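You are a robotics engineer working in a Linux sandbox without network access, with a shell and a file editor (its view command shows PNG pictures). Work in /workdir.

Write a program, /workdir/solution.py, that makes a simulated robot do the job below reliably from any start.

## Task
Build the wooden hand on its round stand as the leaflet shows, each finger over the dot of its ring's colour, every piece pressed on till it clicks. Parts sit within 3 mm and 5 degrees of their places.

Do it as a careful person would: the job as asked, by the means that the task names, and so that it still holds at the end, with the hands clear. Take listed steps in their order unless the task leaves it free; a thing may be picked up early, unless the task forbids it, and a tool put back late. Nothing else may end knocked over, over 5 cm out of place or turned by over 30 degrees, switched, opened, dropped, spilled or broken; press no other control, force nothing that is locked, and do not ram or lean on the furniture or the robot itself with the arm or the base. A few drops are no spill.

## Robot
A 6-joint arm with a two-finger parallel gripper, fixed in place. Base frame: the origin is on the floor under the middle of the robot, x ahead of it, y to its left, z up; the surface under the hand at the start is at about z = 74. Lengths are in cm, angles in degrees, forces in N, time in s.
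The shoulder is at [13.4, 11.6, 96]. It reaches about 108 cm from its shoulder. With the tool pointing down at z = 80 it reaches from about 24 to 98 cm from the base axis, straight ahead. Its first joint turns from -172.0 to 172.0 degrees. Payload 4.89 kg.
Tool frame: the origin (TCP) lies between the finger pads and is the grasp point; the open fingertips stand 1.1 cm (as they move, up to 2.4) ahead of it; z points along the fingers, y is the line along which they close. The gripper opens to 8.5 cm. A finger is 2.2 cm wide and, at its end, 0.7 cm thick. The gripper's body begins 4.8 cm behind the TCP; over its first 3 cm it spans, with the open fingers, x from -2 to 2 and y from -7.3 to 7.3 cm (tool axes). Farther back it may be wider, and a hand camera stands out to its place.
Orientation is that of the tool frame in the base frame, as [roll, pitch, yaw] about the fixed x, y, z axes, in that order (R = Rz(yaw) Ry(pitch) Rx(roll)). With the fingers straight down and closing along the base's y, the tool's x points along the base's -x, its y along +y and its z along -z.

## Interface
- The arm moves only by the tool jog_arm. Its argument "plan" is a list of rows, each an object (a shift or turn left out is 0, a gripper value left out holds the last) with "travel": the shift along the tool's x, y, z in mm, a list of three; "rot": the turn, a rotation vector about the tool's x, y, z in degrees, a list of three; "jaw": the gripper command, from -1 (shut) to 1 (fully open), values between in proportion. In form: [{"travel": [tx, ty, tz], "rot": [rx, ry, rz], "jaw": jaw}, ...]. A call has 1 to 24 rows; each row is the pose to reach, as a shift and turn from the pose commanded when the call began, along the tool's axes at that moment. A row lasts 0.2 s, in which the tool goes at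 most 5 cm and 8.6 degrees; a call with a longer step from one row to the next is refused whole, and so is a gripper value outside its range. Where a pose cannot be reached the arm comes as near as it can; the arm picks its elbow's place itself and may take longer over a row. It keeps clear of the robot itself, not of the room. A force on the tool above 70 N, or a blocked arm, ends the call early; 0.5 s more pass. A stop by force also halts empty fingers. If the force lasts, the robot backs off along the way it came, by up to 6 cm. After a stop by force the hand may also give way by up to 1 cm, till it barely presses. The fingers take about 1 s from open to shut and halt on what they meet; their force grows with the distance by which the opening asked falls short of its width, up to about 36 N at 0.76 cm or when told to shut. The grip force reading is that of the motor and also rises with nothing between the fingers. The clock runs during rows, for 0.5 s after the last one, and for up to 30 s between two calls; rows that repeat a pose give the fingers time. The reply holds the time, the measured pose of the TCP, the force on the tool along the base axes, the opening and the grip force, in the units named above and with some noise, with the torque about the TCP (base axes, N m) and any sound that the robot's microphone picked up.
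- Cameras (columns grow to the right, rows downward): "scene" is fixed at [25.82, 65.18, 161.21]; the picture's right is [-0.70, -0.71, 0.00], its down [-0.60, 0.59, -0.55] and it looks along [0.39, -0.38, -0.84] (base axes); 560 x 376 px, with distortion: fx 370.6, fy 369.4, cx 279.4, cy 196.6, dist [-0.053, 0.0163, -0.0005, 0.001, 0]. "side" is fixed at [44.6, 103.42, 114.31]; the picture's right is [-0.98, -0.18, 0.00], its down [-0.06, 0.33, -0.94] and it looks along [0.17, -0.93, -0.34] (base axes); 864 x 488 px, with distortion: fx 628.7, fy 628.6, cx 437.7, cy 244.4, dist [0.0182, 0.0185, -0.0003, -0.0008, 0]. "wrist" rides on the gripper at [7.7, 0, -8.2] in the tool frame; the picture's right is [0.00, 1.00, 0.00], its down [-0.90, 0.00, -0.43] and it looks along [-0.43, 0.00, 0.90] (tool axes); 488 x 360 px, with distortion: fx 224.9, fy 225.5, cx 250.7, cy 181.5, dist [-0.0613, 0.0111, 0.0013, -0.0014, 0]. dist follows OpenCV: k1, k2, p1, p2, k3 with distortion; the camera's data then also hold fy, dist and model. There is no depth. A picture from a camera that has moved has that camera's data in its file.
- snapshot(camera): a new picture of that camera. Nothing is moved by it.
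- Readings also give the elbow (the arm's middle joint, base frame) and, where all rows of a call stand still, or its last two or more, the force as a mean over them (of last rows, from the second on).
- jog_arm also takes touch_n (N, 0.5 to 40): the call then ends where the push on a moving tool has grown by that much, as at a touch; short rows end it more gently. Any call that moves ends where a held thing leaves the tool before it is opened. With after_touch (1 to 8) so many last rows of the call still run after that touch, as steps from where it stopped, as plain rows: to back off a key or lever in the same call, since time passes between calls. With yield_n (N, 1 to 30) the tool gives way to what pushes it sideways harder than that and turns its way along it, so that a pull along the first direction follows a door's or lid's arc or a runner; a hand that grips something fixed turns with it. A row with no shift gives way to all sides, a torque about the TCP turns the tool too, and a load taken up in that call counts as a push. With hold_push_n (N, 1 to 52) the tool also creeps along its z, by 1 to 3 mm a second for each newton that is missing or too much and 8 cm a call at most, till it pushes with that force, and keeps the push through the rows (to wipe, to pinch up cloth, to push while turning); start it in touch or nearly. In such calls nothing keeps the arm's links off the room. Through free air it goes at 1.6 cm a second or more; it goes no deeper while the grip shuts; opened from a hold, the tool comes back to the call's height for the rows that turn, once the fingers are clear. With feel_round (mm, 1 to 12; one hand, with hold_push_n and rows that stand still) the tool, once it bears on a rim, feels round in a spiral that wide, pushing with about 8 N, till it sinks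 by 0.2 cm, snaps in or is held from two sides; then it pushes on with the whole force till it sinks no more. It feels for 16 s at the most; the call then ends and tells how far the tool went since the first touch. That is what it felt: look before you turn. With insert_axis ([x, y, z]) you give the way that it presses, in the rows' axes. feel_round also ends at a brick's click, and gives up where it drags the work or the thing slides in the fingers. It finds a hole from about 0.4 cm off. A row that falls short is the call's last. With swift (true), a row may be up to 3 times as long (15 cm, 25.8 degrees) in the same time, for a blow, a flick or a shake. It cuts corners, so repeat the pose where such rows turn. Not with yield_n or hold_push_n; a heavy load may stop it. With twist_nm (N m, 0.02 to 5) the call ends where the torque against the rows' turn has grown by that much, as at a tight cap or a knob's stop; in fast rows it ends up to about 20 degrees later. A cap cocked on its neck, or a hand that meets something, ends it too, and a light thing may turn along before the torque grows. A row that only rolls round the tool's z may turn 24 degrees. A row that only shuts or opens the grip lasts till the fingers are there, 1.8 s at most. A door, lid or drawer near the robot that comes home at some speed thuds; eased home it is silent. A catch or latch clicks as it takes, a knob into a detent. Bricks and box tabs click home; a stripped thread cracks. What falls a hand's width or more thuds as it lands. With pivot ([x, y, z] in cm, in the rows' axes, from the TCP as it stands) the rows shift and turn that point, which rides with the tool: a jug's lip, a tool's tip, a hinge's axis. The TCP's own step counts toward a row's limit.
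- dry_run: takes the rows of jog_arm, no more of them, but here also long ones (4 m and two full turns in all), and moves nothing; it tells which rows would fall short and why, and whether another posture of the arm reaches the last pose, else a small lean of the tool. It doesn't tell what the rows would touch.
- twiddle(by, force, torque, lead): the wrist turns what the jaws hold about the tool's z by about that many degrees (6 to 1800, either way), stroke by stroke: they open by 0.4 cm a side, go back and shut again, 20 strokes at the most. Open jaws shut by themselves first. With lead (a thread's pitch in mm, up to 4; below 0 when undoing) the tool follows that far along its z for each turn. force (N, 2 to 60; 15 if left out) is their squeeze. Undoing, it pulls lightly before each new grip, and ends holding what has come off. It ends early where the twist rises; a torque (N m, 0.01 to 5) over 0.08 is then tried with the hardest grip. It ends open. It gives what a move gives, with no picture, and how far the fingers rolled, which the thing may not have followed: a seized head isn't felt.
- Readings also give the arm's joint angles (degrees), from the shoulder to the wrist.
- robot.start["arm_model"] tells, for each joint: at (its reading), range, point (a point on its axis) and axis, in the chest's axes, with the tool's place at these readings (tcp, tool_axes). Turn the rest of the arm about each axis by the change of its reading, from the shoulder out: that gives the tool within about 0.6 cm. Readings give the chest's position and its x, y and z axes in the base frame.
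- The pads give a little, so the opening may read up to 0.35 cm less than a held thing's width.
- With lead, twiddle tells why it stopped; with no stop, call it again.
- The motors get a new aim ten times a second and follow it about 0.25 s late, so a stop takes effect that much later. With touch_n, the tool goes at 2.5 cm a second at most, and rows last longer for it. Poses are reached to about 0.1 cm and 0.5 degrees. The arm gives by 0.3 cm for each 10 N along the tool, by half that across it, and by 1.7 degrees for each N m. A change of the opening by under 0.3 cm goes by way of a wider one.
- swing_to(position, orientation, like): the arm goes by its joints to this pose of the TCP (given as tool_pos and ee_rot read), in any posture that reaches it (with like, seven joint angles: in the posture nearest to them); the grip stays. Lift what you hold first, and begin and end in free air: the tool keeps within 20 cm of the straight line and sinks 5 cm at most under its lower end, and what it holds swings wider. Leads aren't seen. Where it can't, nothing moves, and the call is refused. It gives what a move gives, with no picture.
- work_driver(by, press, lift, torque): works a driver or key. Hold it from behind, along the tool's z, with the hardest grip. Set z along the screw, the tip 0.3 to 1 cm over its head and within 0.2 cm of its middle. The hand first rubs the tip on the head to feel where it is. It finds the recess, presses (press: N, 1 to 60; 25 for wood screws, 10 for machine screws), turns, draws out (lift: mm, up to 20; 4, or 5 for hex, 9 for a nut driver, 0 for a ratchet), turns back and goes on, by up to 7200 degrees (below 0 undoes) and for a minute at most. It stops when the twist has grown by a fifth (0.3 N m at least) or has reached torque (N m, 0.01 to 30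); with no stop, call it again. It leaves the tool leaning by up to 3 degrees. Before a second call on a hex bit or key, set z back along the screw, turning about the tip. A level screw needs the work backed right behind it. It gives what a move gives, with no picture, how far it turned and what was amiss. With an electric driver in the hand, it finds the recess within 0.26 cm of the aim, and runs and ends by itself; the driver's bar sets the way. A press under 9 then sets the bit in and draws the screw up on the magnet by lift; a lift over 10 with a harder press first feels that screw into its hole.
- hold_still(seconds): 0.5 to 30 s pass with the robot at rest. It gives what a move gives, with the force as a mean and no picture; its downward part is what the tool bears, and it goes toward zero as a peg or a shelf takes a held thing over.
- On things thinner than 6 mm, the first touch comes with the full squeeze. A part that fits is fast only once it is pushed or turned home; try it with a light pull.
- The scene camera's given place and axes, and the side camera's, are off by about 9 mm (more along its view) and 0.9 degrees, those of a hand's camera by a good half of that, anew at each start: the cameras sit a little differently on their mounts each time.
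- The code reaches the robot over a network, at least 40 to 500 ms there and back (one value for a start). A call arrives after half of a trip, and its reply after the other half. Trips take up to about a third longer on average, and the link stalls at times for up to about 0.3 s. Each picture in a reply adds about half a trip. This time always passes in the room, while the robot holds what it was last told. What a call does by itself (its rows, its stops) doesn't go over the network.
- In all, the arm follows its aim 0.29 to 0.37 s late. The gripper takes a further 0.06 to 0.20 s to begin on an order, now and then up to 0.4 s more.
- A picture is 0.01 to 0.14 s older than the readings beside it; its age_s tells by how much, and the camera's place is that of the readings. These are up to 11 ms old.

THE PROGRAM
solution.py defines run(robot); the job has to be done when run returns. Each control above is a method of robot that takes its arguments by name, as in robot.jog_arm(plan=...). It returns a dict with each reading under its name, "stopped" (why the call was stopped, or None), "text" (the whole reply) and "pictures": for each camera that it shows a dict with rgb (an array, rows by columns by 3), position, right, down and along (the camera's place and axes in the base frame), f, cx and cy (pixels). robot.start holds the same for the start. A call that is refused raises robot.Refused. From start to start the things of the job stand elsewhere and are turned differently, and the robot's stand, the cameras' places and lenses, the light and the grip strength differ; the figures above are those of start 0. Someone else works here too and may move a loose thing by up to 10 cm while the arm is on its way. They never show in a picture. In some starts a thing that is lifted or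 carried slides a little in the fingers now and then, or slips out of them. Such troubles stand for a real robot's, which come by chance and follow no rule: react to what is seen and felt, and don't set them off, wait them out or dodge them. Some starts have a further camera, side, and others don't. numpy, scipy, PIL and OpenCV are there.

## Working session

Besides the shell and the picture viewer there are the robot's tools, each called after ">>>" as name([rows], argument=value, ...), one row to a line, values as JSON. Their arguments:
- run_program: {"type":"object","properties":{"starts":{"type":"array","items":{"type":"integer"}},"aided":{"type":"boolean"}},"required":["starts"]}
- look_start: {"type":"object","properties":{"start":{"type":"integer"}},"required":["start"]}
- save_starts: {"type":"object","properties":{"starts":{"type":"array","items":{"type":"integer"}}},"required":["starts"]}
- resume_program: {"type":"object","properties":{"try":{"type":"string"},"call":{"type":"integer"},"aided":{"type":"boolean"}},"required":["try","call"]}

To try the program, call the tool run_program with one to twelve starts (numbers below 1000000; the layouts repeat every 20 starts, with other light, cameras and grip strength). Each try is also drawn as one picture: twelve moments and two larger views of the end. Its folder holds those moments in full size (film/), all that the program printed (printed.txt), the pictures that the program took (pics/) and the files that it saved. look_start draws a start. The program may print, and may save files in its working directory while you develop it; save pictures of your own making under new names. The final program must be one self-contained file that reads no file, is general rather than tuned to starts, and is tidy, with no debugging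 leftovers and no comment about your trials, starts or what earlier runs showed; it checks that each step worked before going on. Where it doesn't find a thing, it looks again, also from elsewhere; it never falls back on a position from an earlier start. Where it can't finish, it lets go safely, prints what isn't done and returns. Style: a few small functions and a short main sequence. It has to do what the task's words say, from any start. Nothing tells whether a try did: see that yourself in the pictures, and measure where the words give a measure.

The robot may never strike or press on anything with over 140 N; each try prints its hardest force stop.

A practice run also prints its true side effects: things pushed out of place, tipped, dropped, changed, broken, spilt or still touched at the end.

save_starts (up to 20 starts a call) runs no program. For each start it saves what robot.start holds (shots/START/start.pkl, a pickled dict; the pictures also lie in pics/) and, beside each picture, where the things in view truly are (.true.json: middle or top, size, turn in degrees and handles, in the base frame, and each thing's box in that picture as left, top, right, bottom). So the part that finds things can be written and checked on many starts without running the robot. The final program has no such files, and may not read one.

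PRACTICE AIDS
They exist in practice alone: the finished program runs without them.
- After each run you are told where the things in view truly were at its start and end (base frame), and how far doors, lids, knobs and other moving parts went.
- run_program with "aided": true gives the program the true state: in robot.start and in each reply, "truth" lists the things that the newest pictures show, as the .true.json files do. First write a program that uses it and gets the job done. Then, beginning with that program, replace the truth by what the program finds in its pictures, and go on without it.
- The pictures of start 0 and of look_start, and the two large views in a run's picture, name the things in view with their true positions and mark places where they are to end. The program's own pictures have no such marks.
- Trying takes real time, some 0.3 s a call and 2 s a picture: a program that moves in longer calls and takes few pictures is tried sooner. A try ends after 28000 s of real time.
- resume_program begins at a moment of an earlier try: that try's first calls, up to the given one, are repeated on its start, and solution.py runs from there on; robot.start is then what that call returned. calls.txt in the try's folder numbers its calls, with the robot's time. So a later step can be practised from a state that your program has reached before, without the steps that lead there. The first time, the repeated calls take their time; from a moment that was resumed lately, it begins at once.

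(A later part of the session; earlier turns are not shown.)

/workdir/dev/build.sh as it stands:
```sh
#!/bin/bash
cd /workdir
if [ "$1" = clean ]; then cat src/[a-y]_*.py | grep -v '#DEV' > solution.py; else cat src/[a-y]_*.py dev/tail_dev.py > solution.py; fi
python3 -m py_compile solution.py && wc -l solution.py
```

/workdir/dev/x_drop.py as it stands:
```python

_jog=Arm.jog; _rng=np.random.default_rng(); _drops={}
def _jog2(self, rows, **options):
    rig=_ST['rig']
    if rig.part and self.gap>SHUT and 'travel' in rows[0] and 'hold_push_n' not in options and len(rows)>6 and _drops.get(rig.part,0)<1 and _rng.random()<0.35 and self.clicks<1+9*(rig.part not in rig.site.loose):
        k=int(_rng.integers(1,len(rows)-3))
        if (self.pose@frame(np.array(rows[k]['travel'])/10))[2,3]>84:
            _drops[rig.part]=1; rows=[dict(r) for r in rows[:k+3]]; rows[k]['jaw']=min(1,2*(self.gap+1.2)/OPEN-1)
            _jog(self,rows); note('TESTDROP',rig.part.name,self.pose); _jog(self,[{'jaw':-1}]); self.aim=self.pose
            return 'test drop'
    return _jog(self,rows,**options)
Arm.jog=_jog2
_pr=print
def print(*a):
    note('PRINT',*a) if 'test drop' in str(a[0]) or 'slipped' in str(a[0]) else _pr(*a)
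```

>>> run_program(starts=[304,305,306,307,308,309,310,311,312,313,314,315])

```text
start 304: the program ran to its end; ended at 652 s after 295 calls; force stops 0; side effects: none; picture: runs/030_start304/film.png
truly, at the start (base frame, cm): wooden wrist middle [60.4, 62.1, 77.7], turned 121.0 degrees; wooden palm middle [44.9, 24.1, 78.1], turned 107.0 degrees; black-ringed finger middle [56.5, 46.5, 78.5], turned -90.0 degrees; green-ringed finger middle [56.5, 17.5, 78.2], turned -90.0 degrees; red-ringed finger middle [63.0, 10.5, 78.1], turned -90.0 degrees; blue-ringed finger middle [73.0, 51.7, 77.4], turned 146.0 degrees; wooden thumb middle [46.9, 56.3, 74.8], turned -71.0 degrees; round hand stand middle [60.0, 31.5, 76.3], turned -90.0 degrees; wooden hand drawing board middle [65.0, 31.5, 74.9], turned -90.0 degrees
truly, at the end (base frame, cm): wooden wrist middle [60.0, 31.5, 79.6], turned 74.0 degrees; wooden palm middle [60.0, 32.7, 85.4], turned -90.0 degrees; black-ringed finger middle [60.0, 32.5, 92.3], turned 143.0 degrees; green-ringed finger middle [60.0, 30.6, 92.0], turned 166.0 degrees; red-ringed finger middle [60.0, 34.4, 91.8], turned 172.0 degrees; blue-ringed finger middle [60.0, 28.7, 91.2], turned 26.0 degrees; wooden thumb middle [60.0, 37.1, 86.4], turned -90.0 degrees; round hand stand middle [60.0, 31.5, 76.3], turned -90.0 degrees; wooden hand drawing board middle [65.0, 31.5, 74.9], turned -90.0 degrees
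built 7 cpu 53

start 305: the program ran to its end; ended at 688 s after 307 calls; force stops 0; side effects: none; picture: runs/030_start305/film.png
truly, at the start (base frame, cm): wooden wrist middle [64.7, 50.1, 77.7], turned -144.0 degrees; wooden palm middle [57.5, 44.2, 78.9], turned -109.0 degrees; black-ringed finger middle [51.5, 46.5, 78.5], turned -90.0 degrees; green-ringed finger middle [51.5, 17.5, 78.2], turned -90.0 degrees; red-ringed finger middle [58.0, 10.5, 78.1], turned -90.0 degrees; blue-ringed finger middle [47.2, 39.3, 77.4], turned -142.0 degrees; wooden thumb middle [66.0, 43.3, 77.4], turned 13.0 degrees; round hand stand middle [55.0, 31.5, 76.3], turned -90.0 degrees; wooden hand drawing board middle [60.0, 31.5, 74.9], turned -90.0 degrees; wooden hand leaflet middle [87.7, 30.6, 87.3], turned -91.0 degrees
truly, at the end (base frame, cm): wooden wrist middle [55.0, 31.5, 79.6], turned 163.0 degrees; wooden palm middle [55.0, 32.7, 85.4], turned -89.0 degrees; black-ringed finger middle [55.0, 32.5, 92.3], turned -168.0 degrees; green-ringed finger middle [55.0, 30.6, 92.0], turned 163.0 degrees; red-ringed finger middle [55.0, 34.4, 91.8], turned 173.0 degrees; blue-ringed finger middle [55.0, 28.7, 91.2], turned 109.0 degrees; wooden thumb middle [54.9, 37.1, 86.4], turned -90.0 degrees; round hand stand middle [55.0, 31.5, 76.3], turned -90.0 degrees; wooden hand drawing board middle [60.0, 31.5, 74.9], turned -90.0 degrees
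built 7 cpu 53

start 306: the program ran to its end; ended at 935 s after 404 calls; force stops 0; side effects: none; picture: runs/030_start306/film.png
truly, at the start (base frame, cm): wooden wrist middle [47.5, 33.0, 76.9], turned -159.0 degrees; wooden palm middle [80.1, 32.1, 78.9], turned -38.0 degrees; black-ringed finger middle [61.5, 46.5, 78.5], turned -90.0 degrees; green-ringed finger middle [61.5, 17.5, 78.2], turned -90.0 degrees; red-ringed finger middle [68.0, 10.5, 78.1], turned -90.0 degrees; blue-ringed finger middle [42.8, 45.5, 76.6], turned 102.0 degrees; wooden thumb middle [61.6, 42.6, 77.4], turned -145.0 degrees; round hand stand middle [65.0, 31.5, 76.3], turned -90.0 degrees; wooden hand drawing board middle [70.0, 31.5, 74.9], turned -90.0 degrees
truly, at the end (base frame, cm): wooden wrist middle [65.0, 31.5, 79.6], turned -168.0 degrees; wooden palm middle [65.0, 32.7, 85.4], turned -90.0 degrees; black-ringed finger middle [65.0, 32.5, 92.3], turned 109.0 degrees; green-ringed finger middle [65.0, 30.6, 92.0], turned 168.0 degrees; red-ringed finger middle [65.1, 34.4, 91.8], turned 167.0 degrees; blue-ringed finger middle [65.0, 28.7, 91.2], turned -30.0 degrees; wooden thumb middle [65.1, 37.1, 86.4], turned -89.0 degrees; round hand stand middle [65.0, 31.5, 76.3], turned -91.0 degrees; wooden hand drawing board middle [70.0, 31.5, 74.9], turned -90.0 degrees
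wrist: the move stopped early: stopped in row 6: the held thing left the tool; the commanded pose is now the measured one
wrist: it slipped out of the fingers
built 7 cpu 108

start 307: the program ran to its end; ended at 639 s after 275 calls; force stops 0; side effects: none; picture: runs/030_start307/film.png
truly, at the start (base frame, cm): wooden wrist middle [51.8, 56.3, 77.7], turned -22.0 degrees; wooden palm middle [72.3, 33.8, 78.9], turned 81.0 degrees; black-ringed finger middle [51.5, 41.5, 78.5], turned -90.0 degrees; green-ringed finger middle [51.5, 12.5, 78.2], turned -90.0 degrees; red-ringed finger middle [58.0, 5.5, 78.1], turned -90.0 degrees; blue-ringed finger middle [59.0, 53.6, 77.4], turned -41.0 degrees; wooden thumb middle [64.7, 50.4, 77.4], turned -100.0 degrees; round hand stand middle [55.0, 26.5, 76.3], turned -90.0 degrees; wooden hand drawing board middle [60.0, 26.5, 74.9], turned -90.0 degrees
truly, at the end (base frame, cm): wooden wrist middle [55.0, 26.5, 79.6], turned -64.0 degrees; wooden palm middle [55.0, 27.6, 85.4], turned -89.0 degrees; black-ringed finger middle [55.0, 27.4, 92.3], turned 140.0 degrees; green-ringed finger middle [55.0, 25.5, 92.0], turned 173.0 degrees; red-ringed finger middle [55.0, 29.3, 91.8], turned -179.0 degrees; blue-ringed finger middle [55.0, 23.6, 91.2], turned -165.0 degrees; wooden thumb middle [54.9, 32.1, 86.4], turned -90.0 degrees; round hand stand middle [55.0, 26.5, 76.3], turned -90.0 degrees; wooden hand drawing board middle [60.0, 26.5, 74.9], turned -90.0 degrees
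built 7 cpu 50

start 308: the program ran to its end; ended at 705 s after 306 calls; force stops 0; side effects: none; picture: runs/030_start308/film.png
truly, at the start (base frame, cm): wooden wrist middle [82.9, 29.8, 77.7], turned 128.0 degrees; wooden palm middle [68.5, 17.4, 78.9], turned 41.0 degrees; black-ringed finger middle [61.5, 46.5, 78.5], turned -90.0 degrees; green-ringed finger middle [61.5, 17.5, 78.2], turned -90.0 degrees; red-ringed finger middle [68.0, 10.5, 78.1], turned -90.0 degrees; blue-ringed finger middle [71.9, 60.6, 77.4], turned 89.0 degrees; wooden thumb middle [78.7, 52.7, 77.4], turned 13.0 degrees; round hand stand middle [65.0, 31.5, 76.3], turned -90.0 degrees; wooden hand drawing board middle [70.0, 31.5, 74.9], turned -90.0 degrees
truly, at the end (base frame, cm): wooden wrist middle [65.0, 31.5, 79.6], turned 112.0 degrees; wooden palm middle [65.0, 32.7, 85.4], turned -90.0 degrees; black-ringed finger middle [65.0, 32.5, 92.3], turned 145.0 degrees; green-ringed finger middle [65.0, 30.6, 92.0], turned 168.0 degrees; red-ringed finger middle [65.0, 34.4, 91.8], turned 172.0 degrees; blue-ringed finger middle [65.0, 28.7, 91.2], turned -29.0 degrees; wooden thumb middle [65.0, 37.1, 86.4], turned -91.0 degrees; round hand stand middle [65.0, 31.5, 76.3], turned -90.0 degrees; wooden hand drawing board middle [70.0, 31.5, 74.9], turned -90.0 degrees
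built 7 cpu 54

start 309: the program ran to its end; ended at 600 s after 264 calls; force stops 0; side effects: none; picture: runs/030_start309/film.png
truly, at the start (base frame, cm): wooden wrist middle [64.0, 66.2, 77.7], turned -85.0 degrees; wooden palm middle [49.4, 12.7, 78.9], turned -82.0 degrees; black-ringed finger middle [51.5, 51.5, 78.5], turned -90.0 degrees; green-ringed finger middle [51.5, 22.5, 78.2], turned -90.0 degrees; red-ringed finger middle [58.0, 15.5, 78.1], turned -90.0 degrees; blue-ringed finger middle [69.7, 51.3, 77.4], turned 68.0 degrees; wooden thumb middle [66.1, 38.9, 77.4], turned -83.0 degrees; round hand stand middle [55.0, 36.5, 76.3], turned -90.0 degrees; wooden hand drawing board middle [60.0, 36.5, 74.9], turned -90.0 degrees
truly, at the end (base frame, cm): wooden wrist middle [55.0, 36.5, 79.6], turned -137.0 degrees; wooden palm middle [55.0, 37.6, 85.4], turned -90.0 degrees; black-ringed finger middle [55.0, 37.4, 92.3], turned 138.0 degrees; green-ringed finger middle [55.0, 35.5, 92.0], turned 162.0 degrees; red-ringed finger middle [55.0, 39.3, 91.8], turned 167.0 degrees; blue-ringed finger middle [55.0, 33.6, 91.2], turned -52.0 degrees; wooden thumb middle [55.0, 42.1, 86.4], turned -90.0 degrees; round hand stand middle [55.0, 36.5, 76.3], turned -90.0 degrees; wooden hand drawing board middle [60.0, 36.5, 74.9], turned -90.0 degrees
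built 7 cpu 48

start 310: the program ran to its end; ended at 782 s after 358 calls; force stops 0; side effects: none; picture: runs/030_start310/film.png
truly, at the start (base frame, cm): wooden wrist middle [61.2, 55.6, 77.7], turned -140.0 degrees; wooden palm middle [83.4, 50.1, 78.9], turned -161.0 degrees; black-ringed finger middle [66.5, 46.5, 78.5], turned -90.0 degrees; green-ringed finger middle [66.5, 17.5, 78.2], turned -90.0 degrees; red-ringed finger middle [73.0, 10.5, 78.1], turned -90.0 degrees; blue-ringed finger middle [62.0, 61.2, 77.4], turned -82.0 degrees; wooden thumb middle [85.7, 35.7, 77.4], turned -109.0 degrees
truly, at the end (base frame, cm): wooden wrist middle [70.0, 31.5, 79.6], turned 174.0 degrees; wooden palm middle [70.0, 32.7, 85.4], turned -90.0 degrees; black-ringed finger middle [70.0, 32.5, 92.3], turned 141.0 degrees; green-ringed finger middle [70.0, 30.6, 92.0], turned 162.0 degrees; red-ringed finger middle [70.1, 34.4, 91.8], turned 165.0 degrees; blue-ringed finger middle [70.0, 28.7, 91.2], turned 139.0 degrees; wooden thumb middle [70.1, 37.1, 86.4], turned -91.0 degrees; round hand stand middle [70.0, 31.5, 76.3], turned -91.0 degrees; wooden hand drawing board middle [75.0, 31.5, 74.9], turned -90.0 degrees
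blue-ringed finger: the move stopped early: stopped in row 6: the held thing left the tool; the commanded pose is now the measured one
built 7 cpu 68

start 311: the program ran to its end; ended at 854 s after 375 calls; force stops 0; side effects: none; picture: runs/030_start311/film.png
truly, at the start (base frame, cm): wooden wrist middle [72.2, 39.1, 77.7], turned 88.0 degrees; wooden palm middle [67.6, 54.0, 78.9], turned 95.0 degrees; black-ringed finger middle [51.5, 51.5, 78.5], turned -90.0 degrees; green-ringed finger middle [51.5, 22.5, 78.2], turned -90.0 degrees; red-ringed finger middle [58.0, 15.5, 78.1], turned -90.0 degrees; blue-ringed finger middle [39.0, 48.1, 76.6], turned 98.0 degrees; wooden thumb middle [69.5, 33.3, 77.4], turned -36.0 degrees; round hand stand middle [55.0, 36.5, 76.3], turned -90.0 degrees; wooden hand drawing board middle [60.0, 36.5, 74.9], turned -90.0 degrees
truly, at the end (base frame, cm): wooden wrist middle [55.0, 36.5, 79.6], turned 25.0 degrees; wooden palm middle [55.0, 37.6, 85.4], turned -90.0 degrees; black-ringed finger middle [55.0, 37.4, 92.3], turned 135.0 degrees; green-ringed finger middle [55.0, 35.5, 92.0], turned 140.0 degrees; red-ringed finger middle [55.0, 39.3, 91.8], turned 166.0 degrees; blue-ringed finger middle [55.0, 33.6, 91.2], turned -42.0 degrees; wooden thumb middle [55.0, 42.0, 86.4], turned -90.0 degrees; round hand stand middle [55.0, 36.5, 76.3], turned -90.0 degrees; wooden hand drawing board middle [60.0, 36.5, 74.9], turned -90.0 degrees
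palm: the move stopped early: stopped in row 6: the held thing left the tool; the commanded pose is now the measured one
green-ringed finger: the move stopped early: stopped in row 10: the held thing left the tool; the commanded pose is now the measured one
built 7 cpu 87

start 312: the program ran to its end; ended at 737 s after 298 calls; force stops 0; side effects: none; picture: runs/030_start312/film.png
truly, at the start (base frame, cm): wooden wrist middle [43.2, 33.9, 76.9], turned 113.0 degrees; wooden palm middle [54.5, 4.8, 78.9], turned 4.0 degrees; black-ringed finger middle [56.5, 46.5, 78.5], turned -90.0 degrees; green-ringed finger middle [56.5, 17.5, 78.2], turned -90.0 degrees; red-ringed finger middle [63.0, 10.5, 78.1], turned -90.0 degrees; blue-ringed finger middle [54.5, 41.9, 77.4], turned 103.0 degrees; wooden thumb middle [70.5, 43.7, 77.4], turned -33.0 degrees
truly, at the end (base frame, cm): wooden wrist middle [60.0, 31.5, 79.6], turned 68.0 degrees; wooden palm middle [60.0, 32.7, 85.4], turned -90.0 degrees; black-ringed finger middle [60.0, 32.5, 92.3], turned 134.0 degrees; green-ringed finger middle [60.0, 30.6, 92.0], turned 168.0 degrees; red-ringed finger middle [60.0, 34.4, 91.8], turned 176.0 degrees; blue-ringed finger middle [60.0, 28.7, 91.2], turned 19.0 degrees; wooden thumb middle [60.0, 37.1, 86.4], turned -90.0 degrees; round hand stand middle [60.0, 31.5, 76.3], turned -90.0 degrees; wooden hand drawing board middle [65.0, 31.5, 74.9], turned -90.0 degrees
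built 7 cpu 50

start 313: the program ran to its end; ended at 704 s after 306 calls; force stops 0; side effects: none; picture: runs/030_start313/film.png
truly, at the start (base frame, cm): wooden wrist middle [74.7, 57.0, 77.7], turned -99.0 degrees; wooden palm middle [49.4, 22.6, 78.1], turned 32.0 degrees; black-ringed finger middle [61.5, 51.5, 78.5], turned -90.0 degrees; green-ringed finger middle [61.5, 22.5, 78.2], turned -90.0 degrees; red-ringed finger middle [68.0, 15.5, 78.1], turned -90.0 degrees; blue-ringed finger middle [50.2, 44.0, 76.6], turned -105.0 degrees; wooden thumb middle [74.1, 65.8, 77.4], turned 31.0 degrees
truly, at the end (base frame, cm): wooden wrist middle [65.0, 36.5, 79.6], turned -135.0 degrees; wooden palm middle [65.0, 37.6, 85.4], turned -90.0 degrees; black-ringed finger middle [65.0, 37.4, 92.3], turned 135.0 degrees; green-ringed finger middle [65.0, 35.5, 92.0], turned 164.0 degrees; red-ringed finger middle [65.0, 39.3, 91.8], turned 164.0 degrees; blue-ringed finger middle [64.9, 33.6, 91.2], turned 125.0 degrees; wooden thumb middle [65.0, 42.1, 86.4], turned -89.0 degrees; round hand stand middle [65.0, 36.5, 76.3], turned -90.0 degrees; wooden hand drawing board middle [70.0, 36.5, 74.9], turned -90.0 degrees
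built 7 cpu 53

start 314: the program ran to its end; ended at 681 s after 307 calls; force stops 0; side effects: none; picture: runs/030_start314/film.png
truly, at the start (base frame, cm): wooden wrist middle [69.9, 47.2, 77.7], turned -134.0 degrees; wooden palm middle [70.8, 31.5, 78.9], turned -24.0 degrees; black-ringed finger middle [51.5, 46.5, 78.5], turned -90.0 degrees; green-ringed finger middle [51.5, 17.5, 78.2], turned -90.0 degrees; red-ringed finger middle [58.0, 10.5, 78.1], turned -90.0 degrees; blue-ringed finger middle [54.9, 23.3, 77.4], turned 92.0 degrees; wooden thumb middle [46.6, 60.4, 77.4], turned -6.0 degrees; round hand stand middle [55.0, 31.5, 76.3], turned -90.0 degrees; wooden hand drawing board middle [60.0, 31.5, 74.9], turned -90.0 degrees; wooden hand leaflet middle [87.3, 31.8, 87.3], turned -90.0 degrees
truly, at the end (base frame, cm): wooden wrist middle [55.0, 31.5, 79.6], turned -166.0 degrees; wooden palm middle [55.0, 32.7, 85.4], turned -90.0 degrees; black-ringed finger middle [55.0, 32.5, 92.3], turned 133.0 degrees; green-ringed finger middle [55.0, 30.6, 92.0], turned 167.0 degrees; red-ringed finger middle [55.0, 34.4, 91.8], turned 175.0 degrees; blue-ringed finger middle [55.0, 28.7, 91.2], turned -94.0 degrees; wooden thumb middle [54.9, 37.1, 86.4], turned -87.0 degrees; round hand stand middle [55.0, 31.5, 76.3], turned -90.0 degrees; wooden hand drawing board middle [60.0, 31.5, 74.9], turned -90.0 degrees
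built 7 cpu 53

start 315: the program ran to its end; ended at 746 s after 318 calls; force stops 0; side effects: none; picture: runs/030_start315/film.png
truly, at the start (base frame, cm): wooden wrist middle [54.8, 52.1, 76.9], turned 178.0 degrees; wooden palm middle [80.5, 34.6, 78.9], turned -86.0 degrees; black-ringed finger middle [66.5, 51.5, 78.5], turned -90.0 degrees; green-ringed finger middle [66.5, 22.5, 78.2], turned -90.0 degrees; red-ringed finger middle [73.0, 15.5, 78.1], turned -90.0 degrees; blue-ringed finger middle [58.5, 35.1, 76.6], turned 41.0 degrees; wooden thumb middle [45.2, 50.7, 76.6], turned -9.0 degrees
truly, at the end (base frame, cm): wooden wrist middle [70.0, 36.5, 79.6], turned 137.0 degrees; wooden palm middle [70.0, 37.6, 85.4], turned -90.0 degrees; black-ringed finger middle [70.0, 37.4, 92.3], turned 143.0 degrees; green-ringed finger middle [70.0, 35.5, 92.0], turned 163.0 degrees; red-ringed finger middle [70.0, 39.3, 91.8], turned 167.0 degrees; blue-ringed finger middle [70.0, 33.6, 91.2], turned -78.0 degrees; wooden thumb middle [70.0, 42.1, 86.4], turned -89.0 degrees; round hand stand middle [70.0, 36.5, 76.3], turned -90.0 degrees; wooden hand drawing board middle [75.0, 36.5, 74.9], turned -90.0 degrees
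built 7 cpu 90
```

```bash
cd /workdir; for d in runs/030_*; do echo -n "${d##*start} "; grep -E "twist" $d/notes.txt | awk '{printf "%s ",$NF}'; grep -E "inspected thumb" $d/notes.txt | cut -d' ' -f6,7 | tr '\n' ' '; echo; done; grep -E -A12 "chose thumb seat" runs/030_start314/notes.txt | cut -c1-170; grep -h "calibrated" runs/030_*/notes.txt | cut -d' ' -f5 | tr '\n' ' '; grep -h "inspected" runs/030_*/notes.txt | sed 's/-ringed finger//' | awk '{print $6,$5}' | sort -n | head -5
```

```text
304 0 -0.12 0 0 0 0 -0.30 0.91 [-0.0,-0.0,0.13,0.0,-0.0,-0.3] 
305 0 0.52 0 0 0 0 -0.93 0.93 [-0.0,0.0,0.09,-0.0,-0.0,-0.9] 
306 0 0.05 0 0 0 0 -2.30 1.31 0.91 [0.0,-0.01,0.14,0.0,0.0,-2.3] 0.89 [-0.0,-0.01,0.13,0.0,-0.0,1.3] 
307 0 0.33 0 0 0 0 -0.33 0.93 [-0.0,0.0,0.11,0.0,0.0,-0.3] 
308 0 -0.40 0 0 0 0 -0.18 0.89 [-0.0,-0.0,0.11,0.0,-0.0,-0.2] 
309 0 0.06 0 0 0 0 -0.18 0.95 [0.0,0.0,0.09,-0.0,0.0,-0.2] 
310 0 0.18 0 0 0 0 -2.94 0.34 0.94 [0.0,-0.0,0.08,0.0,0.0,-2.9] 0.94 [-0.0,-0.0,0.08,0.0,-0.0,0.3] 
311 0 0.18 0 0 0 0 -0.69 0.91 [-0.0,-0.0,0.09,0.0,-0.0,-0.7] 
312 0 -0.61 0 0 0 0 0.73 0.93 [-0.0,-0.0,0.12,0.0,-0.0,0.7] 
313 0 -0.14 0 0 0 0 0.61 0.93 [-0.0,0.0,0.1,0.0,-0.0,0.6] 
314 0 0.25 0 0 0 0 0.82 0.88 [-0.0,0.0,0.11,0.0,-0.0,0.8] 
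315 0 0.03 0 0 0 0 -0.58 0.92 [0.0,0.0,0.09,-0.0,0.0,-0.6] 
[278 p84 t615] chose thumb seat 0 20 1.00 [46.18,60.36,78.43,180.0,20.0,172.8]
[284 p85 t629] gripped 1.82 [0.2,0.3,0.3] [-0.06,0.02,0.07,-0.0,0.0,-0.0]
[287 p86 t634] in hand 0.80 [0.03,-0.04,0.01,-0.1,0.6,0.0]
[290 p87 t641] in hand 0.63 [0.04,0.04,-0.03,-0.0,0.3,-0.0]
[292 p88 t643] track 0.84
[294 p88 t651] settled [0.02,0.03,2.81,0.2,-0.1,0.1]
[295 p88 t653]    > jog_arm [] stopped in row 9: the force on the tool changed by as much as was asked; the commanded pose now lies on the row's line, as far along as the
[295 p88 t653] touched 0 [0.0,-0.1,-0.2] [0.08,-0.02,1.11,0.2,-0.1,0.1] [55.03,37.53,87.29,-179.9,20.9,90.1]
[296 p88 t659]    > jog_arm ['heard: snap'] stopped in row 10: it sank and bears again, or is held from two sides; the commanded pose is now the measured one [54.94, 37.6
[296 p88 t659] felt 1 [0.0,0.2,0.4] [54.94,37.65,87.34,179.6,22.2,90.0]
[306 p91 t675] inspected thumb 0.88 [-0.0,0.0,0.11,0.0,-0.0,0.8] [55.04,31.5,76.7,0.0,0.0,-89.5]
[306 p91 t675] twist 0.82
[306 p91 t675] PRINT The hand is built: every part has clicked on and is seen in its place.
0.90 0.93 0.90 0.92 0.90 0.91 0.91 0.92 0.92 0.91 0.92 0.88 0.64 palm
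0.72 wrist
0.72 wrist
0.72 wrist
0.74 wrist
```

```bash
cd /workdir; dev/build.sh; cat dev/x_drop.py >> solution.py
```

```text
1235 solution.py
```

>>> run_program(starts=[316,317,318,319,320,321,322,323])

```text
start 316: the program ran to its end; ended at 1637 s after 632 calls; force stops 0; side effects: none; picture: runs/031_start316/film.png
truly, at the start (base frame, cm): wooden wrist middle [44.6, 43.6, 76.9], turned 166.0 degrees; wooden palm middle [73.2, 21.2, 78.9], turned 126.0 degrees; black-ringed finger middle [56.5, 51.5, 78.5], turned -90.0 degrees; green-ringed finger middle [56.5, 22.5, 78.2], turned -90.0 degrees; red-ringed finger middle [63.0, 15.5, 78.1], turned -90.0 degrees; blue-ringed finger middle [42.0, 38.3, 76.6], turned 145.0 degrees; wooden thumb middle [66.2, 58.9, 77.4], turned -171.0 degrees; round hand stand middle [60.0, 36.5, 76.3], turned -90.0 degrees; wooden hand drawing board middle [65.0, 36.5, 74.9], turned -90.0 degrees
truly, at the end (base frame, cm): wooden wrist middle [60.0, 36.5, 79.6], turned 49.0 degrees; wooden palm middle [60.0, 37.7, 85.4], turned -90.0 degrees; black-ringed finger middle [60.0, 37.5, 92.3], turned 120.0 degrees; green-ringed finger middle [60.0, 35.6, 92.0], turned -148.0 degrees; red-ringed finger middle [60.0, 39.4, 91.8], turned 167.0 degrees; blue-ringed finger middle [60.0, 33.7, 91.2], turned -166.0 degrees; wooden thumb middle [59.9, 42.1, 86.4], turned -89.0 degrees; round hand stand middle [60.0, 36.5, 76.3], turned -90.0 degrees; wooden hand drawing board middle [65.0, 36.5, 74.9], turned -90.0 degrees
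built 7 cpu 371

start 317: the program ran to its end; ended at 5375 s after 1751 calls; force stops 0; side effects: hand little on the floor; picture: runs/031_start317/film.png
truly, at the start (base frame, cm): wooden wrist middle [67.1, 52.1, 77.7], turned -132.0 degrees; wooden palm middle [39.5, 26.9, 78.1], turned -79.0 degrees; black-ringed finger middle [51.5, 51.5, 78.5], turned -90.0 degrees; green-ringed finger middle [51.5, 22.5, 78.2], turned -90.0 degrees; red-ringed finger middle [58.0, 15.5, 78.1], turned -90.0 degrees; blue-ringed finger middle [45.8, 52.6, 77.4], turned -50.0 degrees; wooden thumb middle [59.7, 47.0, 77.4], turned 41.0 degrees
truly, at the end (base frame, cm): wooden wrist middle [55.0, 36.5, 79.6], turned 135.0 degrees; wooden palm middle [55.0, 37.6, 85.4], turned -90.0 degrees; black-ringed finger middle [55.0, 37.4, 92.3], turned 135.0 degrees; green-ringed finger middle [55.0, 35.5, 92.0], turned 159.0 degrees; red-ringed finger middle [55.0, 39.3, 91.8], turned 87.0 degrees; blue-ringed finger middle [-26.9, 40.3, 0.8], turned -119.0 degrees; wooden thumb middle [59.7, 47.0, 77.4], turned 41.0 degrees; round hand stand middle [55.0, 36.5, 76.3], turned -90.0 degrees; wooden hand drawing board middle [60.0, 36.5, 74.9], turned -90.0 degrees
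wrist: the move stopped early: stopped in row 6: the held thing left the tool; the commanded pose is now the measured one
wrist: the move stopped early: stopped in row 12: the held thing left the tool; the commanded pose is now the measured one
wrist: it met something well above its pin
palm: the move stopped early: stopped in row 10: the held thing left the tool; the commanded pose is now the measured one
blue-ringed finger: it is nowhere to be seen
blue-ringed finger: it is nowhere to be seen
blue-ringed finger: it is nowhere to be seen
blue-ringed finger: it is nowhere to be seen
blue-ringed finger: it is nowhere to be seen
blue-ringed finger: it is nowhere to be seen
blue-ringed finger: it is nowhere to be seen
blue-ringed finger: it is nowhere to be seen
blue-ringed finger: it is nowhere to be seen
blue-ringed finger: it is nowhere to be seen
blue-ringed finger: it is nowhere to be seen
blue-ringed finger: it is nowhere to be seen
blue-ringed finger: it is nowhere to be seen
blue-ringed finger: it is nowhere to be seen
blue-ringed finger: it is nowhere to be seen
blue-ringed finger: it is nowhere to be seen
blue-ringed finger: it is nowhere to be seen
blue-ringed finger: it is nowhere to be seen
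blue-ringed finger: it is nowhere to be seen
blue-ringed finger: it is nowhere to be seen
blue-ringed finger: it is nowhere to be seen
blue-ringed finger: it is nowhere to be seen
blue-ringed finger: it is nowhere to be seen
Stopped, as the blue-ringed finger could not be put on true. Not put on: blue-ringed finger, thumb.
built 5 cpu 1193

start 318: the program ran to its end; ended at 992 s after 384 calls; force stops 0; side effects: none; picture: runs/031_start318/film.png
truly, at the start (base frame, cm): wooden wrist middle [74.9, 46.8, 77.7], turned -56.0 degrees; wooden palm middle [79.8, 36.7, 78.9], turned -178.0 degrees; black-ringed finger middle [61.5, 51.5, 78.5], turned -90.0 degrees; green-ringed finger middle [61.5, 22.5, 78.2], turned -90.0 degrees; red-ringed finger middle [68.0, 15.5, 78.1], turned -90.0 degrees; blue-ringed finger middle [56.1, 41.5, 77.4], turned 111.0 degrees; wooden thumb middle [68.9, 62.9, 77.4], turned 78.0 degrees
truly, at the end (base frame, cm): wooden wrist middle [65.0, 36.5, 79.6], turned -81.0 degrees; wooden palm middle [65.0, 37.7, 85.4], turned -90.0 degrees; black-ringed finger middle [65.0, 37.5, 92.3], turned 144.0 degrees; green-ringed finger middle [65.0, 35.6, 92.0], turned 165.0 degrees; red-ringed finger middle [65.0, 39.4, 91.8], turned 162.0 degrees; blue-ringed finger middle [65.0, 33.7, 91.2], turned 110.0 degrees; wooden thumb middle [65.0, 42.1, 86.4], turned -90.0 degrees; round hand stand middle [65.0, 36.5, 76.3], turned -90.0 degrees; wooden hand drawing board middle [70.0, 36.5, 74.9], turned -90.0 degrees
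built 7 cpu 82

start 319: the program ran to its end; ended at 4327 s after 1395 calls; force stops 0; side effects: none; picture: runs/031_start319/film.png
truly, at the start (base frame, cm): wooden wrist middle [37.5, 30.0, 76.9], turned 78.0 degrees; wooden palm middle [66.7, 27.0, 78.9], turned 34.0 degrees; black-ringed finger middle [51.5, 46.5, 78.5], turned -90.0 degrees; green-ringed finger middle [51.5, 17.5, 78.2], turned -90.0 degrees; red-ringed finger middle [58.0, 10.5, 78.1], turned -90.0 degrees; blue-ringed finger middle [66.9, 53.1, 77.4], turned -8.0 degrees; wooden thumb middle [45.0, 37.5, 77.4], turned 26.0 degrees
truly, at the end (base frame, cm): wooden wrist middle [54.9, 31.5, 79.6], turned 33.0 degrees; wooden palm middle [54.9, 32.7, 85.4], turned -89.0 degrees; black-ringed finger middle [54.9, 32.5, 92.3], turned 107.0 degrees; green-ringed finger middle [53.3, 31.4, 92.1], turned -168.0 degrees; red-ringed finger middle [58.0, 10.5, 78.1], turned -90.0 degrees; blue-ringed finger middle [66.9, 53.1, 77.4], turned -8.0 degrees; wooden thumb middle [45.0, 37.5, 77.4], turned 26.0 degrees; round hand stand middle [54.9, 31.5, 76.3], turned -90.0 degrees; wooden hand drawing board middle [60.0, 31.5, 74.9], turned -90.0 degrees
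green-ringed finger: it is nowhere to be seen
green-ringed finger: it is nowhere to be seen
green-ringed finger: it is nowhere to be seen
green-ringed finger: it is nowhere to be seen
green-ringed finger: it is nowhere to be seen
green-ringed finger: it is nowhere to be seen
green-ringed finger: it is nowhere to be seen
green-ringed finger: it is nowhere to be seen
green-ringed finger: it is nowhere to be seen
green-ringed finger: it is nowhere to be seen
green-ringed finger: it is nowhere to be seen
green-ringed finger: it is nowhere to be seen
green-ringed finger: it is nowhere to be seen
green-ringed finger: it is nowhere to be seen
green-ringed finger: it is nowhere to be seen
green-ringed finger: it is nowhere to be seen
green-ringed finger: it is nowhere to be seen
green-ringed finger: it is nowhere to be seen
green-ringed finger: it is nowhere to be seen
green-ringed finger: it is nowhere to be seen
green-ringed finger: it is nowhere to be seen
green-ringed finger: it is nowhere to be seen
green-ringed finger: it is nowhere to be seen
green-ringed finger: it is nowhere to be seen
Stopped, as the green-ringed finger could not be put on true. Not put on: green-ringed finger, red-ringed finger, blue-ringed finger, thumb.
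built 3 cpu 1014

start 320: the program ran to its end; ended at 947 s after 432 calls; force stops 0; side effects: none; picture: runs/031_start320/film.png
truly, at the start (base frame, cm): wooden wrist middle [53.5, 51.7, 77.4], turned 52.0 degrees; wooden palm middle [76.3, 20.6, 78.9], turned 84.0 degrees; black-ringed finger middle [61.5, 46.5, 78.5], turned -90.0 degrees; green-ringed finger middle [61.5, 17.5, 78.2], turned -90.0 degrees; red-ringed finger middle [68.0, 10.5, 78.1], turned -90.0 degrees; blue-ringed finger middle [62.5, 55.7, 77.4], turned -41.0 degrees; wooden thumb middle [81.0, 30.9, 77.4], turned -96.0 degrees; round hand stand middle [65.0, 31.5, 76.3], turned -90.0 degrees; wooden hand drawing board middle [70.0, 31.5, 74.9], turned -90.0 degrees
truly, at the end (base frame, cm): wooden wrist middle [65.0, 31.5, 79.6], turned 48.0 degrees; wooden palm middle [65.0, 32.6, 85.4], turned -90.0 degrees; black-ringed finger middle [65.0, 32.4, 92.3], turned 145.0 degrees; green-ringed finger middle [65.0, 30.5, 92.0], turned 143.0 degrees; red-ringed finger middle [65.0, 34.3, 91.8], turned -125.0 degrees; blue-ringed finger middle [65.0, 28.6, 91.2], turned -167.0 degrees; wooden thumb middle [65.0, 37.1, 86.4], turned -88.0 degrees; round hand stand middle [65.0, 31.5, 76.3], turned -90.0 degrees; wooden hand drawing board middle [70.0, 31.5, 74.9], turned -90.0 degrees
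built 7 cpu 92

start 321: the program ran to its end; ended at 1216 s after 469 calls; force stops 0; side effects: none; picture: runs/031_start321/film.png
truly, at the start (base frame, cm): wooden wrist middle [74.5, 58.7, 77.7], turned 135.0 degrees; wooden palm middle [77.9, 35.3, 78.9], turned -128.0 degrees; black-ringed finger middle [61.5, 56.5, 78.5], turned -90.0 degrees; green-ringed finger middle [61.5, 27.5, 78.2], turned -90.0 degrees; red-ringed finger middle [68.0, 20.5, 78.1], turned -90.0 degrees; blue-ringed finger middle [73.0, 43.1, 77.4], turned -88.0 degrees; wooden thumb middle [81.4, 50.4, 77.4], turned -103.0 degrees; round hand stand middle [65.0, 41.5, 76.3], turned -90.0 degrees
truly, at the end (base frame, cm): wooden wrist middle [65.0, 41.5, 79.6], turned 96.0 degrees; wooden palm middle [65.0, 42.6, 85.4], turned -90.0 degrees; black-ringed finger middle [65.0, 42.4, 92.3], turned 28.0 degrees; green-ringed finger middle [65.0, 40.5, 92.0], turned 161.0 degrees; red-ringed finger middle [65.0, 44.3, 91.8], turned 163.0 degrees; blue-ringed finger middle [65.0, 38.6, 91.2], turned -2.0 degrees; wooden thumb middle [65.0, 47.1, 86.4], turned -90.0 degrees; round hand stand middle [65.0, 41.5, 76.3], turned -90.0 degrees; wooden hand drawing board middle [70.0, 41.5, 74.9], turned -90.0 degrees
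built 7 cpu 107

start 322: the program ran to its end; ended at 1261 s after 556 calls; force stops 0; side effects: none; picture: runs/031_start322/film.png
truly, at the start (base frame, cm): wooden wrist middle [79.4, 35.6, 77.7], turned -73.0 degrees; wooden palm middle [51.0, 25.5, 78.1], turned 68.0 degrees; black-ringed finger middle [61.5, 51.5, 78.5], turned -90.0 degrees; green-ringed finger middle [61.5, 22.5, 78.2], turned -90.0 degrees; red-ringed finger middle [68.0, 15.5, 78.1], turned -90.0 degrees; blue-ringed finger middle [70.7, 47.8, 77.4], turned -126.0 degrees; wooden thumb middle [73.6, 35.0, 77.4], turned 176.0 degrees; round hand stand middle [65.0, 36.5, 76.3], turned -90.0 degrees; wooden hand drawing board middle [70.0, 36.5, 74.9], turned -90.0 degrees
truly, at the end (base frame, cm): wooden wrist middle [64.9, 36.5, 79.6], turned 77.0 degrees; wooden palm middle [64.9, 37.7, 85.4], turned -90.0 degrees; black-ringed finger middle [64.9, 37.5, 92.3], turned 137.0 degrees; green-ringed finger middle [64.9, 35.6, 92.0], turned 16.0 degrees; red-ringed finger middle [64.9, 39.4, 91.8], turned 166.0 degrees; blue-ringed finger middle [64.9, 33.7, 91.2], turned 132.0 degrees; wooden thumb middle [64.9, 42.1, 86.4], turned -88.0 degrees; round hand stand middle [64.9, 36.5, 76.3], turned -90.0 degrees; wooden hand drawing board middle [70.0, 36.5, 74.9], turned -90.0 degrees
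built 7 cpu 152

start 323: the program ran to its end; ended at 1740 s after 670 calls; force stops 0; side effects: none; picture: runs/031_start323/film.png
truly, at the start (base frame, cm): wooden wrist middle [60.0, 24.9, 76.9], turned -24.0 degrees; wooden palm middle [60.6, -3.6, 78.1], turned 0.0 degrees; black-ringed finger middle [71.5, 26.5, 78.5], turned -90.0 degrees; green-ringed finger middle [71.5, -2.5, 78.2], turned -90.0 degrees; red-ringed finger middle [78.0, -9.5, 78.1], turned -90.0 degrees; blue-ringed finger middle [68.7, 41.9, 77.4], turned -103.0 degrees; wooden thumb middle [59.0, 12.7, 76.6], turned 29.0 degrees
truly, at the end (base frame, cm): wooden wrist middle [75.0, 11.5, 79.6], turned 135.0 degrees; wooden palm middle [75.0, 12.7, 85.4], turned -90.0 degrees; black-ringed finger middle [75.0, 12.5, 92.3], turned -67.0 degrees; green-ringed finger middle [75.0, 10.6, 92.0], turned -14.0 degrees; red-ringed finger middle [75.0, 14.4, 91.8], turned -176.0 degrees; blue-ringed finger middle [75.0, 8.7, 91.2], turned 64.0 degrees; wooden thumb middle [75.0, 17.1, 86.4], turned -90.0 degrees; round hand stand middle [75.0, 11.5, 76.3], turned -90.0 degrees; wooden hand drawing board middle [80.0, 11.5, 74.9], turned -90.0 degrees
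green-ringed finger: the move stopped early: stopped in row 6: the held thing left the tool; the commanded pose is now the measured one
green-ringed finger: the move stopped early: stopped in row 1: the held thing left the tool; the commanded pose is now the measured one
built 7 cpu 189
```

```bash
cd /workdir; for s in 317 319; do echo == $s; grep -E "chose|gripped|PRINT|TESTDROP|early touch|put down|thud" runs/031_start$s/notes.txt | grep -v "nowhere" | tail -14 | cut -c1-150; done; grep -n -A12 "TESTDROP green" runs/031_start319/notes.txt | cut -c1-140; grep -B12 "well above" runs/031_start317/notes.txt | cut -c1-150
```

```text
== 317
[527 p170 t1359] chose red-ringed finger seat 0 0 1.00 [39.07,30.63,78.27,180.0,-0.0,-135.6]
[533 p171 t1376] gripped 1.56 [-1.1,0.3,-0.6] [-0.03,-0.07,-0.0,-0.1,-0.2,0.0]
[563 p180 t1436] chose blue-ringed finger seat 0 0 1.00 [45.81,52.64,79.11,180.0,0.0,-137.2]
[570 p181 t1454] gripped 1.58 [-0.7,-0.2,-0.1] [0.0,0.01,0.04,0.1,-0.1,-0.1]
[574 p182 t1461]    > jog_arm ['heard: thud'] None [48.65, 48.33, 90.83] 2.81
[574 p182 t1461] TESTDROP blue-ringed finger [48.65,48.33,90.83,179.8,0.3,-168.5]
[575 p182 t1463] PRINT blue-ringed finger: the move stopped early: test drop
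[597 p192 t1525] chose blue-ringed finger upright 0 70 1.00 [35.64,53.81,76.89,180.0,20.0,78.5]
[602 p193 t1541] gripped 1.47 [-0.5,-0.2,-0.5] [0.02,-0.01,-0.03,0.1,-0.0,-0.0]
[611 p195 t1560]    > jog_arm ['heard: thud, thud'] stopped in row 2: the held thing left the tool; the commanded pose is now the measured one [35.41,
[611 p195 t1560] early touch [-1.5,-0.2,-1.0] [0.02,0.03,7.5,-0.0,-0.1,-0.3]
[618 p195 t1593] put down [-1.1,-0.1,-0.8] [-0.02,-0.0,-0.99,-0.0,-0.1,-0.3]
[618 p195 t1593] PRINT blue-ringed finger: it slipped out of the fingers
[1749 p724 t5336] PRINT Stopped, as the blue-ringed finger could not be put on true. Not put on: blue-ringed finger, thumb.
== 319
[111 p41 t283] gripped 2.40 [0.5,-0.7,-0.3] [-0.05,-0.02,0.01,-0.2,0.3,0.0]
[121 p44 t301] TESTDROP palm [54.95,31.55,88.33,180.0,-0.3,90.7]
[139 p50 t334] chose black-ringed finger seat 0 0 1.00 [51.51,46.56,79.14,180.0,-0.0,-133.7]
[144 p51 t349] gripped 1.52 [0.4,-0.3,-0.2] [-0.02,-0.05,-0.02,-0.1,-0.1,0.1]
[148 p52 t356]    > jog_arm ['heard: thud'] None [52.91, 42.62, 90.82] 2.68
[148 p52 t356] TESTDROP black-ringed finger [52.91,42.62,90.82,-180.0,0.1,-171.4]
[149 p52 t357] PRINT black-ringed finger: the move stopped early: test drop
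[171 p62 t418] chose black-ringed finger seat 0 0 1.00 [52.32,44.24,79.15,180.0,-0.0,-123.7]
[176 p63 t434] gripped 1.50 [0.9,0.7,-0.8] [-0.03,0.04,0.13,0.1,0.2,0.0]
[205 p72 t489] chose green-ringed finger seat 0 0 1.00 [51.51,17.57,79.12,180.0,-0.0,-162.3]
[210 p73 t503] gripped 1.51 [0.9,-0.4,0.2] [-0.0,-0.03,0.04,0.0,-0.1,-0.1]
[214 p74 t513] TESTDROP green-ringed finger [55.03,30.66,102.85,-179.5,-0.3,90.9]
[215 p74 t514] PRINT green-ringed finger: the move stopped early: test drop
[1393 p626 t4288] PRINT Stopped, as the green-ringed finger could not be put on true. Not put on: green-ringed finger, red-ringed finger, blue-ringed 
104:[214 p74 t513] TESTDROP green-ringed finger [55.03,30.66,102.85,-179.5,-0.3,90.9]
105-[215 p74 t514] PRINT green-ringed finger: the move stopped early: test drop
106-[231 p81 t555] surveyed hand 0.70 [54.95,31.55,76.65,0.0,0.0,-89.1]
107-[231 p81 t555] seen blue-ringed finger 0.97 [66.88,53.1,74.9,0.0,-0.0,0.3]
108-[231 p81 t555] seen thumb 0.92 [45.4,37.74,74.9,-0.0,0.0,24.7]
109-[231 p81 t555] seen red-ringed finger 0.91 [58.0,10.57,74.8,-0.0,0.0,-4.7]
110-[266 p97 t654] surveyed hand 0.73 [54.92,31.53,76.65,0.0,0.0,-89.3]
111-[266 p97 t654] seen red-ringed finger 0.92 [58.02,10.54,74.8,0.0,0.0,-2.0]
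112-[266 p97 t654] seen thumb 0.91 [45.39,37.75,74.87,0.0,0.0,27.5]
113-[266 p97 t654] seen blue-ringed finger 0.85 [66.87,53.15,74.84,0.0,-0.0,2.2]
114-[266 p97 t654] PRINT green-ringed finger: it is nowhere to be seen
115-[280 p104 t713] surveyed hand 0.69 [54.94,31.54,76.64,0.0,0.0,-89.2]
116-[280 p104 t713] seen blue-ringed finger 0.97 [66.91,53.13,74.85,0.0,-0.0,2.6]
[161 p59 t444] seen blue-ringed finger 0.94 [45.81,52.57,74.82,0.0,0.0,-3.6]
[161 p59 t444] seen wrist 0.93 [38.33,50.52,74.05,-0.0,0.0,3.0]
[161 p59 t444] seen palm 0.91 [39.46,25.88,73.98,-0.0,0.0,-79.6]
[161 p59 t444] seen thumb 0.90 [60.03,47.21,74.81,0.0,-0.0,41.8]
[161 p59 t444] seen black-ringed finger 0.89 [51.48,51.42,74.82,0.0,-0.0,-3.6]
[161 p59 t444] chose wrist seat 0 0 1.00 [38.33,50.52,76.85,-180.0,-0.0,152.4]
[168 p60 t464] gripped 4.44 [-0.1,0.9,0.0] [0.03,0.03,-0.01,-0.1,-0.0,-0.1]
[171 p61 t469] in hand 0.73 [-0.01,-0.01,0.03,0.0,0.4,-0.0]
[174 p62 t474] in hand 0.81 [-0.02,0.03,0.01,-0.0,0.5,-0.0]
[176 p63 t476] track 0.98
[177 p63 t480]    > jog_arm ['heard: snap'] stopped in row 2: the held thing left the tool; the commanded pose is now the measured one [54.88, 36.5, 8
[177 p63 t480] touched 1 [1.7,2.0,-0.3] [-0.01,0.01,4.25,-0.1,0.2,0.2] [54.89,36.49,79.5,-180.0,1.0,179.6]
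[177 p63 t480] PRINT wrist: it met something well above its pin
```

```bash
cd /workdir; python3 dev/lg.py 031_start319 3 1.0 75 76 77 78 79 80
```

```text
(no output)
```

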